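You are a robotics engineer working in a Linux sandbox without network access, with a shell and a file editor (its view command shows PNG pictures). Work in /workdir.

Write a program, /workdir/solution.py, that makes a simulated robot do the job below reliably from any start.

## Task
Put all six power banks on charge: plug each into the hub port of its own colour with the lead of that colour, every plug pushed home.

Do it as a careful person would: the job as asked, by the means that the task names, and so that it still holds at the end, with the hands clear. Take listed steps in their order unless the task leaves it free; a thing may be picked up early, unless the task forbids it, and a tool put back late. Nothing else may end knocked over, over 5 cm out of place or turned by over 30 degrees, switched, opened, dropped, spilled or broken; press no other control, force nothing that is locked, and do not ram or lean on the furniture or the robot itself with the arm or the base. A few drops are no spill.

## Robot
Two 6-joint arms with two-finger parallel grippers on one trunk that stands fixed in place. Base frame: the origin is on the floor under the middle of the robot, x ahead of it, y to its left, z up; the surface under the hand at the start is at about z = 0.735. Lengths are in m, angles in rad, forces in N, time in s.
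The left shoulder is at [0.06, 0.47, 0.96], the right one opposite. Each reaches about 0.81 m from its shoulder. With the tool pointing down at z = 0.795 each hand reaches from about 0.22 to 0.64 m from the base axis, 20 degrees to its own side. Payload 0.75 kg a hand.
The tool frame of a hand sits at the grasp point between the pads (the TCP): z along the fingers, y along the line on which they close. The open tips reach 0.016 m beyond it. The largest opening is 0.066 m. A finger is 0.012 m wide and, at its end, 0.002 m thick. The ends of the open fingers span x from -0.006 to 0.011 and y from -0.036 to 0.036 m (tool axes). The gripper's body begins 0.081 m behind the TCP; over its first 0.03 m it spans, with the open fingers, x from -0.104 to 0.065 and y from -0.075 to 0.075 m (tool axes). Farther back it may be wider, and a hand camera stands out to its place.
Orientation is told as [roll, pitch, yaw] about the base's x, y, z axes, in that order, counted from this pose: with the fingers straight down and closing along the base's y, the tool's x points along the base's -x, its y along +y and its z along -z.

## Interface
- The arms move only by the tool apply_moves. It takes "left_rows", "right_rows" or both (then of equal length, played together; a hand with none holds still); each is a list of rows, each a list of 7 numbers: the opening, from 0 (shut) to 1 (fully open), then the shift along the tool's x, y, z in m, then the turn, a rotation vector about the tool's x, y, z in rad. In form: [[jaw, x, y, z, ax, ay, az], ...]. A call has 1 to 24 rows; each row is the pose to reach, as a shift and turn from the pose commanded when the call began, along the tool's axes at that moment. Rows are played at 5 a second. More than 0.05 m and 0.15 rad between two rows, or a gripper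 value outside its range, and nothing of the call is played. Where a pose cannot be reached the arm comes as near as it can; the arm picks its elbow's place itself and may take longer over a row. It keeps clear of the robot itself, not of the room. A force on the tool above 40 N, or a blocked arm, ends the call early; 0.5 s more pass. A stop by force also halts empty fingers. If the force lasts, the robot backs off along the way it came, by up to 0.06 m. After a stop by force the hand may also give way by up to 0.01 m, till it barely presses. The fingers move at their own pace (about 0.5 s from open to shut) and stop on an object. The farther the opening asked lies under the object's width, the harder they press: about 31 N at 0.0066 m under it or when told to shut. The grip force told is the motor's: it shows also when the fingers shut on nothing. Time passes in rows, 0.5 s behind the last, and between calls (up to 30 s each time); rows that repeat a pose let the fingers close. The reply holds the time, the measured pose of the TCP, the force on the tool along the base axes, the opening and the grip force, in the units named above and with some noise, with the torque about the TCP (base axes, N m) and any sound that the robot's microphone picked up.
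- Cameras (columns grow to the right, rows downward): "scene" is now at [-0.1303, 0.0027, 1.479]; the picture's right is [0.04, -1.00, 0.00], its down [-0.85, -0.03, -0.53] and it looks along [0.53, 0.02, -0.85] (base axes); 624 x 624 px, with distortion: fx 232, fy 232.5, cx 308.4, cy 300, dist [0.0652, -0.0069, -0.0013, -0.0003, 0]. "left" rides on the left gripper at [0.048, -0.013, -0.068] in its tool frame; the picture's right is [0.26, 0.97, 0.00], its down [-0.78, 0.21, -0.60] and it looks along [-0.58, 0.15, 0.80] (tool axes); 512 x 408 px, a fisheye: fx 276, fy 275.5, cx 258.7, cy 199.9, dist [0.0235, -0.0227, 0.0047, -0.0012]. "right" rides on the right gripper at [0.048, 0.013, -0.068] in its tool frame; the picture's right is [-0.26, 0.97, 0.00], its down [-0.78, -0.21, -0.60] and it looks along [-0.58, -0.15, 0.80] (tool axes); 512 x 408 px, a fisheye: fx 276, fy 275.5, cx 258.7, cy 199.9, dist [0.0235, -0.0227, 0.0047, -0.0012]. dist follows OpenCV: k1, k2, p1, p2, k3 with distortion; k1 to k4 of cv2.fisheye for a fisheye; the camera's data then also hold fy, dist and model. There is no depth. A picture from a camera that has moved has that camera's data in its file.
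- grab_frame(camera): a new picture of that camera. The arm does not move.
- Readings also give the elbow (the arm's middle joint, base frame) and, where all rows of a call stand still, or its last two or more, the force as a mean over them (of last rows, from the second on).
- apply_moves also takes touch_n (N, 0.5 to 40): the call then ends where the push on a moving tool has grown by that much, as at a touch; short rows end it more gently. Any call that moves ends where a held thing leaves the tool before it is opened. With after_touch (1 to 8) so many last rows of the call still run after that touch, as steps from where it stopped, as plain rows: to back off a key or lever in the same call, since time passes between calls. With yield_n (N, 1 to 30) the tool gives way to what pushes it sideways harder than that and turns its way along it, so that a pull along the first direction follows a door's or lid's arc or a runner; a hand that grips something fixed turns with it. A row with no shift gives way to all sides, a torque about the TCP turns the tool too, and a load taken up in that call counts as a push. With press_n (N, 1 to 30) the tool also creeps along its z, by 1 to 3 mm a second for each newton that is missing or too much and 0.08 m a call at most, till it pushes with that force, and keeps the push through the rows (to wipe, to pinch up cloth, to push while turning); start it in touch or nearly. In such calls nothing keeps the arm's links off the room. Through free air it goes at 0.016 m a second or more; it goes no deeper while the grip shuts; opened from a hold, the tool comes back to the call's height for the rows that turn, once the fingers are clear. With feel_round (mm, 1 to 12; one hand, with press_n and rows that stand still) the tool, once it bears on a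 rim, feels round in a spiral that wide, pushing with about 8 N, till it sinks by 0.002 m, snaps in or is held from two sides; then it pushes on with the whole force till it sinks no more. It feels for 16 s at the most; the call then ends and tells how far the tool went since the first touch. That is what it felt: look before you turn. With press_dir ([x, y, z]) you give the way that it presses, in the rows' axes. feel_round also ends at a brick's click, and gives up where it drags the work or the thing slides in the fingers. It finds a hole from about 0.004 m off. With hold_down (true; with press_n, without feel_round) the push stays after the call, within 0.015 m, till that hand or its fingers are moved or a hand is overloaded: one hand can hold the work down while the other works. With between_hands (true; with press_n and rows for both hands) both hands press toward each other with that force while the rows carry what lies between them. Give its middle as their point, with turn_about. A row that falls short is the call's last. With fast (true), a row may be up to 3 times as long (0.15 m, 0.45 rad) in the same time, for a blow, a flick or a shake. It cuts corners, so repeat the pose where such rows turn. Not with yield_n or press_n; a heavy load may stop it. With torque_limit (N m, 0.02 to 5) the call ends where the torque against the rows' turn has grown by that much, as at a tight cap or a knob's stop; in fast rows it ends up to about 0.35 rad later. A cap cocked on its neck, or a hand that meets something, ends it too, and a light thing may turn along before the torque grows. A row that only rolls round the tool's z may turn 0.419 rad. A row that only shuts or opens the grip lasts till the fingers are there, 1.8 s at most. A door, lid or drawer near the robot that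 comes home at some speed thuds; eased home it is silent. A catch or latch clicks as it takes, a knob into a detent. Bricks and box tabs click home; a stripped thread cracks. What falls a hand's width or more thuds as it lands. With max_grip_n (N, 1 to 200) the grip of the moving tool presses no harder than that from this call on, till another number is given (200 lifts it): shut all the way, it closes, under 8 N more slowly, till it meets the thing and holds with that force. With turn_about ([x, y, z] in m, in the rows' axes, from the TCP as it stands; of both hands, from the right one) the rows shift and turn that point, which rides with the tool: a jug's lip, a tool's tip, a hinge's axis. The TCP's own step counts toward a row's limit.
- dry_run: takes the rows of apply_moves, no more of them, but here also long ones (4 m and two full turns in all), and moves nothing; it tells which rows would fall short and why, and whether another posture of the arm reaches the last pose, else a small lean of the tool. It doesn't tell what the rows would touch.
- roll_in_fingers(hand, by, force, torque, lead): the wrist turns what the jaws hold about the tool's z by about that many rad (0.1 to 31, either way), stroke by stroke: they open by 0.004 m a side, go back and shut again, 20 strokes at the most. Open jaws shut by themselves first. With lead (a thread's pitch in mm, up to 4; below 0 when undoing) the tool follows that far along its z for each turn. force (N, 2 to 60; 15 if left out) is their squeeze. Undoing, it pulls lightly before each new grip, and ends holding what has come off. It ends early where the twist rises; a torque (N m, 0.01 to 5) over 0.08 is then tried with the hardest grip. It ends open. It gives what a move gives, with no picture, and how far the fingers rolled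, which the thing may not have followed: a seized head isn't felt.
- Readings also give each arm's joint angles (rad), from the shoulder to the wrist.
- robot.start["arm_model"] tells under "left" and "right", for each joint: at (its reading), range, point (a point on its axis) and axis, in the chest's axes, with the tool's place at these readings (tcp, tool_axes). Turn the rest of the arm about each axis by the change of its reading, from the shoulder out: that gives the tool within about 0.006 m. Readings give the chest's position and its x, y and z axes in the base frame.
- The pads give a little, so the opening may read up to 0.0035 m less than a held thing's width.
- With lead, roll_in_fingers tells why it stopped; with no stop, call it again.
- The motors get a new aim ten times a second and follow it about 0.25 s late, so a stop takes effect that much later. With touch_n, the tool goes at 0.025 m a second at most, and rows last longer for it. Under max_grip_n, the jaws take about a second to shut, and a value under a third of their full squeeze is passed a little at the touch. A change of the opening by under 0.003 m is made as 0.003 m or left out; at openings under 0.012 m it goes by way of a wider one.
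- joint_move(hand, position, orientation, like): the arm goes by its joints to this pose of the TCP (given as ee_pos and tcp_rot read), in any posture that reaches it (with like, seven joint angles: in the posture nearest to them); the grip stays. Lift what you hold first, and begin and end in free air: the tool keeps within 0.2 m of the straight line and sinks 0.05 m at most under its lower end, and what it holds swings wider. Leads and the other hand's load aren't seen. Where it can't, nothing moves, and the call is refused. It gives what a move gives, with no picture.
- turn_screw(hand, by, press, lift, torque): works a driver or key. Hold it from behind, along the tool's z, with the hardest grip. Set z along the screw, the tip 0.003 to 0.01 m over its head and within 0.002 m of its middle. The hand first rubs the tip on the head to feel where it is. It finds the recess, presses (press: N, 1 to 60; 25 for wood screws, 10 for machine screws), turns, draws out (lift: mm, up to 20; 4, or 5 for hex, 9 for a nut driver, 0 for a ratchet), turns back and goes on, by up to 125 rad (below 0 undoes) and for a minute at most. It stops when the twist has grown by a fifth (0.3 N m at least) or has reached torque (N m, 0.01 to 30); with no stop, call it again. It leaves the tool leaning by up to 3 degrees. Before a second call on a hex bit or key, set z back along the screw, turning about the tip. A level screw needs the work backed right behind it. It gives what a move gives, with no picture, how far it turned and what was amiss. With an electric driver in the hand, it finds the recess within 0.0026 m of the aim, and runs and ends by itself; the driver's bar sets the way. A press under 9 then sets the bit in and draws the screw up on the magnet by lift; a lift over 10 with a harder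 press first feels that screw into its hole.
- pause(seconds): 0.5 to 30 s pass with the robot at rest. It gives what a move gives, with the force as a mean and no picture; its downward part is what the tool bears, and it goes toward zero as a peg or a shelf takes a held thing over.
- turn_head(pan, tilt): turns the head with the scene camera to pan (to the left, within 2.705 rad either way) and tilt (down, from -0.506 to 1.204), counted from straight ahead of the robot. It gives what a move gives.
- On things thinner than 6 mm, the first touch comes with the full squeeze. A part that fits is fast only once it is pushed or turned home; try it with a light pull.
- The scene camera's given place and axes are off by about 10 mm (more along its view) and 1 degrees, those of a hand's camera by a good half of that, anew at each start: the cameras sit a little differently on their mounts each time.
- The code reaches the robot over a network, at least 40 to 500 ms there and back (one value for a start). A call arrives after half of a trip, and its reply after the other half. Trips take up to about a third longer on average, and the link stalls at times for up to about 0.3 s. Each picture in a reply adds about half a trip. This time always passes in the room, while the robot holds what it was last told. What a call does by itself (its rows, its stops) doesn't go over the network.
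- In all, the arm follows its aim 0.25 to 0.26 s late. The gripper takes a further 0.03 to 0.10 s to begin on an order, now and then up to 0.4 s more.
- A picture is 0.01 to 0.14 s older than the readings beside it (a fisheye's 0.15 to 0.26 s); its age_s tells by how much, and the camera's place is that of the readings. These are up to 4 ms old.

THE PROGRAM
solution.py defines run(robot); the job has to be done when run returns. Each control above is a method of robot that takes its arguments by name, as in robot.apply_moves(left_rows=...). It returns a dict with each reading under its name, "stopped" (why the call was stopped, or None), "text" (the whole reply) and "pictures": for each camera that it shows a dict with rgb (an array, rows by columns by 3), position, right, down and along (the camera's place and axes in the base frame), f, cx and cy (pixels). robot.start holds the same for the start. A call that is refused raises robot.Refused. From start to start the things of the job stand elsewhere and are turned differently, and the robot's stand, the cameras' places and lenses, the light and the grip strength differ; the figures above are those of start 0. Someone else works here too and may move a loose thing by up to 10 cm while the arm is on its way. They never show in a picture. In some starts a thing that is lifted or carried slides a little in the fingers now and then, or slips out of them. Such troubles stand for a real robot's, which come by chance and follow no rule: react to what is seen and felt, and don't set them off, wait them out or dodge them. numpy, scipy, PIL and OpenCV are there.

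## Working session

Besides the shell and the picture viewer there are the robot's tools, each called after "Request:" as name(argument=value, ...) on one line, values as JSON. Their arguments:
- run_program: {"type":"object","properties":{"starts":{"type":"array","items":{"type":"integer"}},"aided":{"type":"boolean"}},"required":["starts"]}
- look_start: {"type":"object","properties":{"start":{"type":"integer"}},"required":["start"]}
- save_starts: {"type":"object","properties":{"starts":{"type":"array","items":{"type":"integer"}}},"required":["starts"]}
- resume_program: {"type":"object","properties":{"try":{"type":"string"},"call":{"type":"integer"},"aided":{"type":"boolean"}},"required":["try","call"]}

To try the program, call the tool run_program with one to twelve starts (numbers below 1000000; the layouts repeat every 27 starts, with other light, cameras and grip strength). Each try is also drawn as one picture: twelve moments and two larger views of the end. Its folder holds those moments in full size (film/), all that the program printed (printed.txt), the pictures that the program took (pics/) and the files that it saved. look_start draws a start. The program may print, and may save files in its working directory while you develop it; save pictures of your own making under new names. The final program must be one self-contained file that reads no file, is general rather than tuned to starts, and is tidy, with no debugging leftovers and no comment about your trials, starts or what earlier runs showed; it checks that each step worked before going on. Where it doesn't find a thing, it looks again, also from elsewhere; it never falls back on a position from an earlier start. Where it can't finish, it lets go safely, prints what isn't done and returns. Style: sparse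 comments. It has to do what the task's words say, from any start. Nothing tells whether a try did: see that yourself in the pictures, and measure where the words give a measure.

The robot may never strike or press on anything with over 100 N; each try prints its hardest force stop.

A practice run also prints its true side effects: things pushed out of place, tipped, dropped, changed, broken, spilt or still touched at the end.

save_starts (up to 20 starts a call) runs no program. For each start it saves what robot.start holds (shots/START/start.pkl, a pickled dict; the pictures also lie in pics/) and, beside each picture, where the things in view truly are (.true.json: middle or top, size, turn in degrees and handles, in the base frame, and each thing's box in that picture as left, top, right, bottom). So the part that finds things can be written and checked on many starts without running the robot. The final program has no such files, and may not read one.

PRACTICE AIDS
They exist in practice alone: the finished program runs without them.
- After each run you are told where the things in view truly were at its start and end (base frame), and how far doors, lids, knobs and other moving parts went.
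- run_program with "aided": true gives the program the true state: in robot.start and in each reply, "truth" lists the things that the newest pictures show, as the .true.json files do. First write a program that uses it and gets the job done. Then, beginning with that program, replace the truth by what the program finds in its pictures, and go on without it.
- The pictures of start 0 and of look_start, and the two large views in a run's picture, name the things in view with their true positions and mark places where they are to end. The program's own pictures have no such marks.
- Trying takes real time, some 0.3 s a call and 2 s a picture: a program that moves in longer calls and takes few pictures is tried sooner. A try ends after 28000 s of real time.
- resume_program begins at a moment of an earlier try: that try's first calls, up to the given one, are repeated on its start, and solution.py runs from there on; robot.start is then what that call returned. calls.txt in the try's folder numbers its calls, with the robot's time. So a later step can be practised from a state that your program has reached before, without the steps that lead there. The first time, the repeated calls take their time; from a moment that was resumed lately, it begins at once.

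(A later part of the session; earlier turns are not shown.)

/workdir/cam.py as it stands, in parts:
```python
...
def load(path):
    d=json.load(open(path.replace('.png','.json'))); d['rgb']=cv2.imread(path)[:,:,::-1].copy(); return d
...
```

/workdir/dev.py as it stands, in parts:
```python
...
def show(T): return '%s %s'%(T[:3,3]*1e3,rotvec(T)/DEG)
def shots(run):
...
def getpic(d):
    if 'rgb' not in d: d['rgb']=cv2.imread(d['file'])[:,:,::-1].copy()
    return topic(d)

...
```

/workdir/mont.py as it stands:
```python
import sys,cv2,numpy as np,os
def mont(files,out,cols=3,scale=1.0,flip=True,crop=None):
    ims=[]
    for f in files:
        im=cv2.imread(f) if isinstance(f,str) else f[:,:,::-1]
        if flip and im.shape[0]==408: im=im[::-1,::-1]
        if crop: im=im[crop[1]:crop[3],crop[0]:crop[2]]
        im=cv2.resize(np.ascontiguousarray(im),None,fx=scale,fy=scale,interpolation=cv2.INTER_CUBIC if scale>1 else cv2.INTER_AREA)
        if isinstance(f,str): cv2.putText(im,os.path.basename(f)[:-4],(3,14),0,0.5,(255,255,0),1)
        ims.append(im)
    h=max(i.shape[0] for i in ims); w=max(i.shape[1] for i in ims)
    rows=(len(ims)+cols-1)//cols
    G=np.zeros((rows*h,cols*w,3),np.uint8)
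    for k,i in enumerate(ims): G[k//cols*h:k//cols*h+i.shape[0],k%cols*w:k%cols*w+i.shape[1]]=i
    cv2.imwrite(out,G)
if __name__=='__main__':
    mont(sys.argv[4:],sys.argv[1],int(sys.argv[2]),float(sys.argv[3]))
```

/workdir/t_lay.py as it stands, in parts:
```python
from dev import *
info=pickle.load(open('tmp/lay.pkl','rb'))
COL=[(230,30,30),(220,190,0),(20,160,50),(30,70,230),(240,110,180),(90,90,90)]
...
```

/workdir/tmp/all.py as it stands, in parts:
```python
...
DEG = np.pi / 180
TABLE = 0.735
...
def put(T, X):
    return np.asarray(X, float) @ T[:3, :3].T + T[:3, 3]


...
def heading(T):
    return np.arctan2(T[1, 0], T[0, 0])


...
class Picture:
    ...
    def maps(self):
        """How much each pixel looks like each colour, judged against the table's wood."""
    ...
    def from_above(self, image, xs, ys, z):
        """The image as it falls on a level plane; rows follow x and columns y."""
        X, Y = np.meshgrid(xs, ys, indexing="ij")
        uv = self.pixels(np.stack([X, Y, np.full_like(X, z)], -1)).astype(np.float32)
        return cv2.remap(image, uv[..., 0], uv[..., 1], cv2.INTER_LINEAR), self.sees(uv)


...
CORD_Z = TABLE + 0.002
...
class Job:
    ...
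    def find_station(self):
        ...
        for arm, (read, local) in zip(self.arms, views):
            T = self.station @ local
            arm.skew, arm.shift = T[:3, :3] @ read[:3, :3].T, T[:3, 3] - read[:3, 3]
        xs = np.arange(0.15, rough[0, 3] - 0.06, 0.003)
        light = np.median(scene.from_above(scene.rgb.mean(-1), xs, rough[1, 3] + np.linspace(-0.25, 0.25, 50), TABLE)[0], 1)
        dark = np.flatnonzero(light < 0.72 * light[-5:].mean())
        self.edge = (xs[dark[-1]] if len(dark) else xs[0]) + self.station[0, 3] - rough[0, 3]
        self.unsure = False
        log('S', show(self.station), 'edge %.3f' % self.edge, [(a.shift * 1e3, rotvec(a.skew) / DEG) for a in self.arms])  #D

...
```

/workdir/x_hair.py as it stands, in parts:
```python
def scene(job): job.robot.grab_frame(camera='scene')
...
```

View /workdir/tmp/a.png

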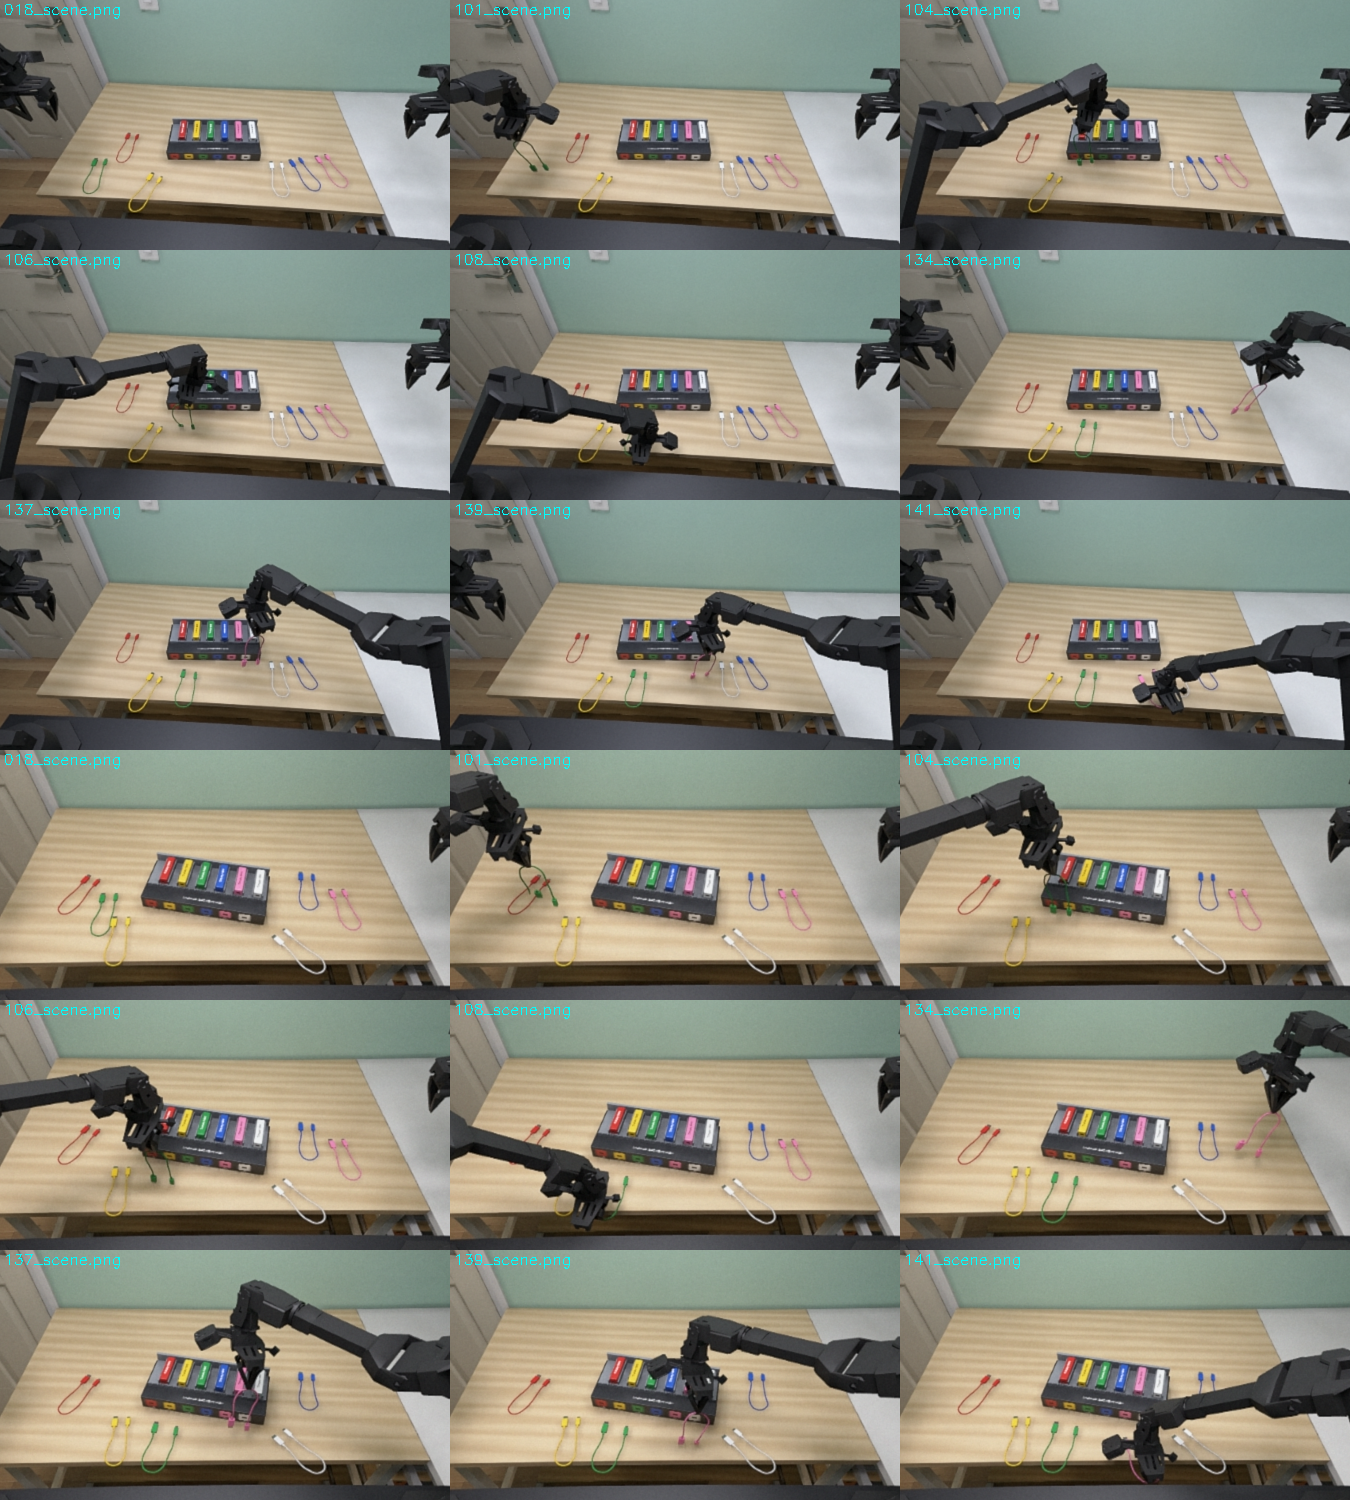

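View /workdir/tmp/lay.png

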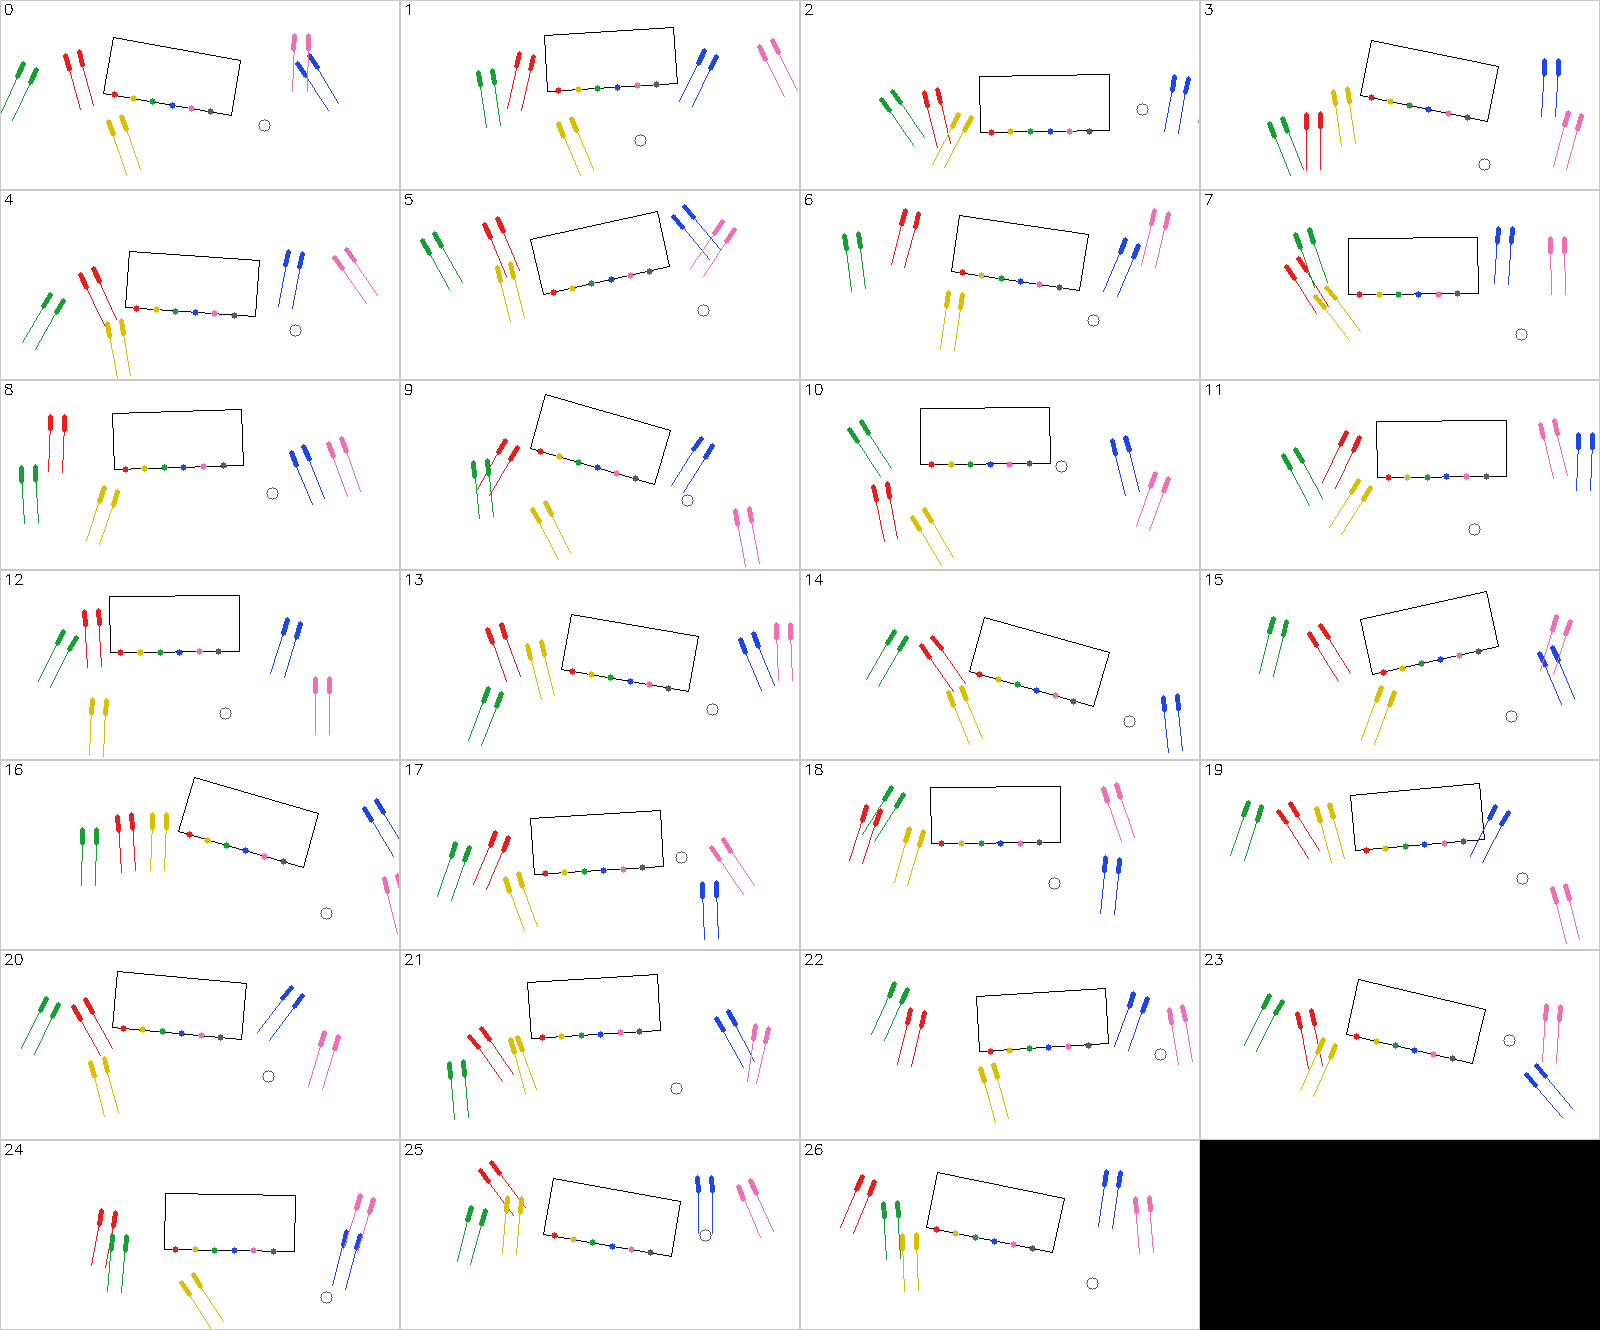

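```bash
cd /workdir; cat > t_v.py <<'E'
from dev import *
ims=[]
for s in (8,26):
    S=shots('028_start%d'%s)
    for n in (42,44):
        d=S[n]; p=getpic(d)
        ims.append(d['rgb'][::-1,::-1].copy())
        m=p.maps[3]; ims.append(np.dstack([m*255,m*255,np.maximum(m*255,p.hidden*90)]).astype(np.uint8)[::-1,::-1].copy())
mont(ims,'tmp/a.png',4,0.8,flip=False)
E
python3 t_v.py
```

```text
(no output)
```

View /workdir/tmp/a.png

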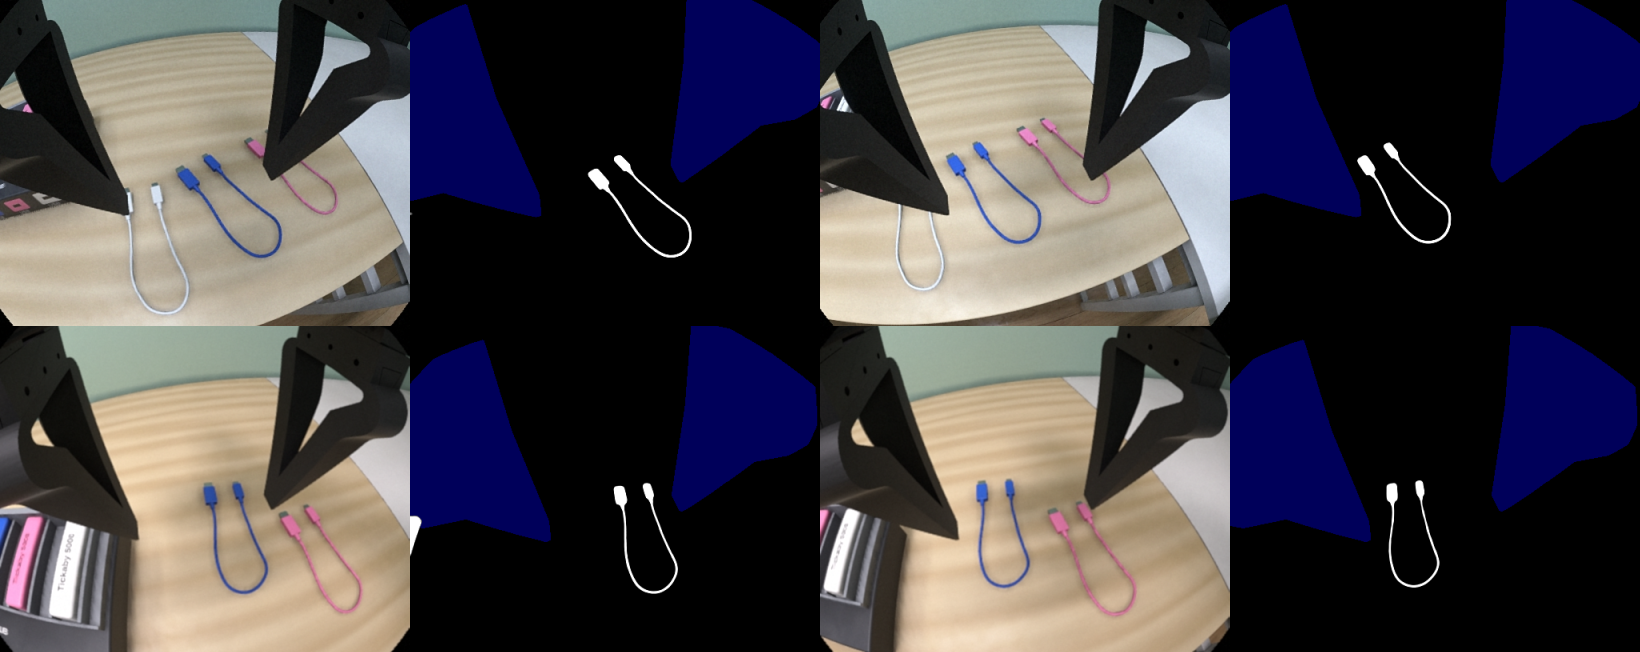

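```bash
cd /workdir; for d in runs/02[3-7]_*; do echo $d $(grep -c "^PLAN\|PLAN " $d/printed.txt) slipped $(grep -c "slipped" $d/printed.txt) left $(grep -c "left the" $d/printed.txt) slid $(grep -c "SLID" $d/printed.txt) thud $(grep -c thud $d/printed.txt); done; grep -h "left the" runs/02[3-7]_*/printed.txt | cut -c1-300 | head; cat summ.py; cat res.py; cat ed.py
```

```text
runs/023_start0 13 slipped 0 left 0 slid 3 thud 0
runs/023_start1 9 slipped 1 left 0 slid 1 thud 0
runs/023_start2 15 slipped 0 left 0 slid 6 thud 0
runs/023_start3 15 slipped 0 left 0 slid 2 thud 0
runs/024_start0 18 slipped 0 left 0 slid 5 thud 0
runs/024_start1 15 slipped 0 left 0 slid 4 thud 0
runs/024_start2 13 slipped 0 left 0 slid 3 thud 0
runs/024_start3 12 slipped 0 left 0 slid 1 thud 0
runs/024_start4 16 slipped 0 left 1 slid 7 thud 0
runs/024_start5 3 slipped 0 left 0 slid 2 thud 0
runs/024_start6 15 slipped 0 left 0 slid 7 thud 0
runs/024_start7 7 slipped 0 left 0 slid 1 thud 0
runs/025_start3 14 slipped 1 left 0 slid 11 thud 0
runs/025_start7 12 slipped 0 left 0 slid 6 thud 0
runs/026_start7 2 slipped 0 left 0 slid 1 thud 0
runs/027_start10 24 slipped 0 left 1 slid 2 thud 0
runs/027_start11 15 slipped 0 left 0 slid 7 thud 0
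runs/027_start12 20 slipped 0 left 0 slid 5 thud 0
runs/027_start13 14 slipped 0 left 0 slid 1 thud 0
runs/027_start14 20 slipped 0 left 1 slid 2 thud 1
runs/027_start15 13 slipped 0 left 0 slid 0 thud 0
runs/027_start16 27 slipped 0 left 0 slid 2 thud 0
runs/027_start17 17 slipped 0 left 0 slid 0 thud 0
runs/027_start18 18 slipped 0 left 1 slid 6 thud 0
runs/027_start19 19 slipped 0 left 0 slid 15 thud 0
runs/027_start8 15 slipped 0 left 0 slid 2 thud 0
runs/027_start9 15 slipped 0 left 0 slid 3 thud 0
   SHORT ['stopped in row 17 (right hand): the held thing left the tool; the commanded pose is now the measured one']
   SHORT ['stopped in row 1 (right hand): the held thing left the tool; the commanded pose is now the measured one']
   SHORT ['heard: thud', 'stops so far: 3, the hardest at 43 N', 'stopped in row 10 (right hand): the held thing left the tool; the commanded pose is now the measured one']
   SHORT ['stopped in row 9 (left hand): the held thing left the tool; the commanded pose is now the measured one']
import sys,re,glob
def summ(f,only=False):
    out=[]; line=''; al=0; pushes=[]; gl=0
    def flush():
        nonlocal line,al,pushes
        if al: line+=' al%d'%al; al=0
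        if pushes: line+=' push<%s,%s>%s'%(pushes[-1][0],pushes[-1][1],'*' if any(p[2] for p in pushes) else ''); pushes=[]
    for l in open(f):
        calls=re.findall(r'\[(\d+)\]',l); t=re.sub(r'^(\[\d+\])+','',l).strip()
        if calls: n=calls[-1]
        if t.startswith('PLAN'):
            m=re.match(r'PLAN (\w+) (\w+) plug cost (\S+) (\w+) (\S+) (\w+) (dock|\S)',t); line+='[%s] %s%s c%s %s %s%s%s:'%(n,m[2][0],m[1][0].upper(),m[3],m[4][0],m[5],' T'*(m[6]=='True'),'' if m[7]=='dock' else ' RELAY')
        elif t.startswith(('mid','near','open')): line+=' '+t[0]+(t.split()[1][1:] if t.split()[1][0]=='0' else '1')
        elif re.match(r'al\d',t):
            if pushes: flush()
            al+=1
        elif t.startswith('push'):
            m=re.match(r'push (\S+) \[ *(\S+)',t); pushes.append((m[1],m[2],'snap' in t))
        elif t.startswith('seat'):
            flush(); m=re.search(r'p (\d+) (\S+) \[ *(\S+)',t); line+=' seat(%s,%s,%s)'%(m[1],m[2],m[3])
        elif t.startswith(('HOME','STEP')):
            flush(); w=t.split(); out.append(line+' '+w[0]+' '+w[2][0]+w[1][0].upper()); line=''
        elif 'ing again' in t or 'Traceback' in t or 'Error' in t or t.startswith('NOTE'):
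            flush(); out.append(line+' !! [%s] '%n+t.replace('; trying again','')); line=''
        elif t.startswith(('TUG','AGAIN')): w=t.split(); line+='[%s] %s %s%s %s'%(n,w[0],w[2][0],w[1][0].upper(),' '.join(w[4:6]))
        elif t.startswith('tug'): line+=' '+' '.join(t.split()[1:5])
        elif t.startswith('CHECKED'): out.append(line+' '+t); line=''
        elif t.startswith('SHORT'): flush(); line+=' '+t[:70]
        elif t.startswith('RESULT'): out.append(t)
        if 'SLID' in t: line+=' SLID'
    for l in out:
        if not only or not re.search(r'^\[\d+\] \w\w c\S+ \w \S+: m\S+ n\S+ o\S+ al\d push<[^>]*>\* seat\([^)]*\) HOME',l): print(l)
if __name__=='__main__':
    only='-q' in sys.argv
    for a in sys.argv[1:]:
        for d in sorted(glob.glob('runs/'+a+('*' if '_' not in a else ''))): print('==',d[5:]); summ(d+'/printed.txt',only)
# python3 res.py RUN CALL [colours to work on]: builds solution.py for resuming that try at that call
import sys,pickle,subprocess,re
from dev import shots
run,call=sys.argv[1],int(sys.argv[2]); S=shots(run)
n=min(k for k in S if k>call); d=S[n]
st=pickle.load(open('shots/%d/start.pkl'%(int(re.search(r'start(\d+)',run)[1])%27),'rb'))
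keep={k:st[k] for k in ('arm_model','chest position','chest axes')}
only=[int(c) for c in sys.argv[3]] if len(sys.argv)>3 else list(range(6))
open('tmp/xres.py','w').write('''
_init=Job.__init__
def init(self,robot):
    robot.start=dict(robot.start)
    print('resume keys',[k for k in ('arm_model','chest position') if k in robot.start])
    for k,v in %r.items(): robot.start.setdefault(k,v)
    _init(self,robot); self.home=%r; self.offered=%r
    for k in self.home: self.pushes[k]=2
    for c in range(6):
        if c not in %r: self.tries[c]=25; LIMIT[0]+=25
    LIMIT[0]-=len(self.home)+6
    for a in self.arms: self.rise(a)
Job.__init__=init
'''%(keep,d['home'],d['offered'],only))
subprocess.run('python3 build.py xlib.py tmp/xres.py',shell=True); print(d['home'],d['offered'])
def sub(f,a,b,cnt=1):
    f='/workdir/src/'+f+'.py'; s=open(f).read(); assert a in s,(f,a); open(f,'w').write(s.replace(a,b) if cnt==0 else s.replace(a,b,cnt))
def cut(f,a,b,new):
    f='/workdir/src/'+f+'.py'; s=open(f).read(); i=s.index(a); j=s.index(b,i) if b else len(s); open(f,'w').write(s[:i]+new+s[j:])
```

```bash
cd /workdir; cat > t_v.py <<'E'
from dev import *
for s,st,w in ((8,(0.479,-0.269,0.741),200),(26,(0.590,-0.304,0.738),175)):
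    S=shots('028_start%d'%s)
    for n in (42,44):
        d=S[n]; p=getpic(d)
        top,seen=p.from_above(p.maps[3],np.arange(0.3,0.7,0.001),np.arange(-0.45,-0.2,0.001),CORD_Z)
        I,J=np.nonzero(top*seen>0.5); print(s,n,'x range',I.min()+300,I.max()+300,'y',J.min()-450,J.max()-450, show(d['cam']))
E
python3 t_v.py
```

```text
8 42 x range 364 519 y -363 -264 [ 333.606 -250.386  977.758] [118.029  90.082  29.229]
8 44 x range 373 535 y -351 -248 [ 303.114 -305.402  977.153] [118.279  89.873  30.519]
26 42 x range 464 616 y -347 -283 [ 434.618 -249.794  978.179] [117.146  91.332  30.337]
26 44 x range 461 612 y -346 -283 [ 405.199 -310.763  980.928] [117.169  90.713  30.567]
```

```bash
cd /workdir; cat > t_v.py <<'E'
from dev import *
info=pickle.load(open('tmp/lay.pkl','rb'))
ims=[]
for s in range(27):
    S,names=info[s]
    st=pickle.load(open('shots/%d/start.pkl'%s,'rb')); scene=Picture(st['pictures']['scene'])
    xs=np.arange(0.15, S[0, 3] - 0.06, 0.003)
    light = np.median(scene.from_above(scene.rgb.mean(-1), xs, S[1, 3] + np.linspace(-0.25, 0.25, 50), TABLE)[0], 1)
    dark = np.flatnonzero(light < 0.72 * light[-5:].mean()); edge=xs[dark[-1]] if len(dark) else xs[0]
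    ys=[t['centre'][1] for n,t in names.items() if 'plug' in n]
    print(s,'S',(S[:2,3]*1e3).round(),'yaw %.0f'%(heading(S)/DEG),'edge %.3f'%edge,'front L/R %.3f %.3f'%tuple(put(S,[(0,0.15,0),(0,-0.2,0)])[:,0]-edge),'plug y %.2f %.2f'%(min(ys)-S[1,3],max(ys)-S[1,3]))
    top,_=scene.from_above(scene.rgb,np.arange(1.1,0.1,-0.006),S[1,3]+np.arange(0.9,-0.9,-0.006),TABLE)
    im=top.astype(np.uint8).copy()
    for y in (-0.5,0.5): cv2.line(im,(int(150+y/0.006),0),(int(150+y/0.006),166),(255,0,0),1)
    cv2.putText(im,str(s),(3,14),0,0.5,(0,255,255),1); ims.append(im)
mont(ims,'tmp/a.png',5,1,flip=False)
E
python3 t_v.py; grep -h "  brace" runs/027*/printed.txt | sed 's/.*\] \[/[/' | tr -s ' ' | head -60 | tr '\n' ' '
```

```text
0 S [415.  93.] yaw -10 edge 0.237 front L/R 0.204 0.143 plug y -0.42 0.42
1 S [463. -36.] yaw 4 edge 0.225 front L/R 0.229 0.250 plug y -0.47 0.38
2 S [ 337. -129.] yaw 0 edge 0.219 front L/R 0.117 0.120 plug y -0.49 0.46
3 S [403. -69.] yaw -12 edge 0.219 front L/R 0.214 0.144 plug y -0.45 0.43
4 S [364.  27.] yaw -4 edge 0.231 front L/R 0.143 0.119 plug y -0.46 0.41
5 S [454. -18.] yaw 12 edge 0.297 front L/R 0.125 0.200 plug y -0.36 0.51
6 S [454. -45.] yaw -8 edge 0.273 front L/R 0.203 0.151 plug y -0.43 0.49
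7 S [415. -39.] yaw 0 edge 0.261 front L/R 0.153 0.156 plug y -0.43 0.35
8 S [463.  60.] yaw 2 edge 0.279 front L/R 0.179 0.191 plug y -0.47 0.45
9 S [466.  21.] yaw -16 edge 0.255 front L/R 0.252 0.156 plug y -0.45 0.34
10 S [472.  42.] yaw 0 edge 0.252 front L/R 0.219 0.222 plug y -0.52 0.38
11 S [ 436. -120.] yaw 0 edge 0.234 front L/R 0.201 0.204 plug y -0.43 0.44
12 S [478.  72.] yaw 0 edge 0.252 front L/R 0.225 0.228 plug y -0.44 0.33
13 S [397. -72.] yaw -10 edge 0.246 front L/R 0.177 0.116 plug y -0.47 0.40
14 S [373. -90.] yaw -16 edge 0.222 front L/R 0.192 0.096 plug y -0.53 0.40
15 S [ 454. -102.] yaw 12 edge 0.228 front L/R 0.194 0.269 plug y -0.38 0.47
16 S [ 457. -117.] yaw -16 edge 0.234 front L/R 0.264 0.168 plug y -0.45 0.45
17 S [397.   3.] yaw 4 edge 0.231 front L/R 0.157 0.178 plug y -0.37 0.41
18 S [475.  12.] yaw 0 edge 0.285 front L/R 0.189 0.192 plug y -0.35 0.38
19 S [469. -57.] yaw 5 edge 0.255 front L/R 0.201 0.231 plug y -0.42 0.50
20 S [475.  66.] yaw -6 edge 0.267 front L/R 0.222 0.189 plug y -0.46 0.38
21 S [472.  12.] yaw 4 edge 0.252 front L/R 0.211 0.232 plug y -0.49 0.42
22 S [ 433. -126.] yaw 4 edge 0.240 front L/R 0.184 0.205 plug y -0.40 0.43
23 S [430. -27.] yaw -13 edge 0.261 front L/R 0.203 0.124 plug y -0.43 0.41
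24 S [397. -84.] yaw -1 edge 0.225 front L/R 0.175 0.169 plug y -0.41 0.37
25 S [412. -21.] yaw -10 edge 0.276 front L/R 0.162 0.101 plug y -0.42 0.39
26 S [427.  30.] yaw -12 edge 0.288 front L/R 0.169 0.099 plug y -0.46 0.37
[ 5. 4.3 33.9] [ 4.1 3.6 28.1] [-0.4 1.2 27.1] [-5.8 -4.3 30.4] [ 2.6 -4.6 32.8] [-3.7 1.5 32.1] [ 3.4 -3.4 29.7] [ 11.1 -13.6 19.8] [-0.2 0.6 25.8] [ 0.7 0.7 29.6] [-4.6 -1.9 30.4] [-1.5 -0.5 32.4] [-6.1 6. 28.2] [ 2.7 -3.7 29.8] [-5.8 6.7 29.9] [-2. 1.7 28.3] [-1.9 1.2 33. ] [-4.7 4.1 29. ] [-9.5 -8.5 30.1] [ 0.9 1.6 27.8] [-0.7 0.3 29.9] [-10.3 -8.7 29.7] [ 0.2 0.7 38.8] [ 8.3 -5.6 34.1] [ 2.7 3.6 26. ] [-3.4 0.1 35.9] [ 5.7 -8.3 30.2] [-2.2 0.8 33.8] [-3. -0.3 35.4] [ 1.5 3.8 35.9] [-5.5 3.6 32.9] [-1.6 0.5 34.6] [-5.5 -1.2 36.7] [-9.1 11.2 32.9] [-10.6 14.2 21.4] [-0.8 -0.3 23.5] [-1.3 -0.2 31.2] [-0.2 0.7 28.4] [ 4.7 -7.2 34. ] [-1.7 2.7 31.5] [ 5.2 -7.6 32.4] [-5.6 6.4 27.3] [ 3.6 -4.4 31.9] [ 3.6 3.5 32.6] [ 2.5 1.3 31.6] [-2. -0.5 28.3] [-12.1 11.2 27.4] [-11.7 10.2 29.3] [ 3.7 3.9 29.6] [-2.3 -0.7 31.8] [-10.3 9.3 28.4] [-2.8 -2.3 32. ] [-1.1 0.7 38.1] [ 2.3 2.8 29.3] [-4.2 -3.4 23.2] [ 1.6 -0.5 27.9] [-8.4 9.2 28. ] [ 5.3 5.4 34.2] [ 5.8 5.1 29.9] [-1.3 0. 32.1] 
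```

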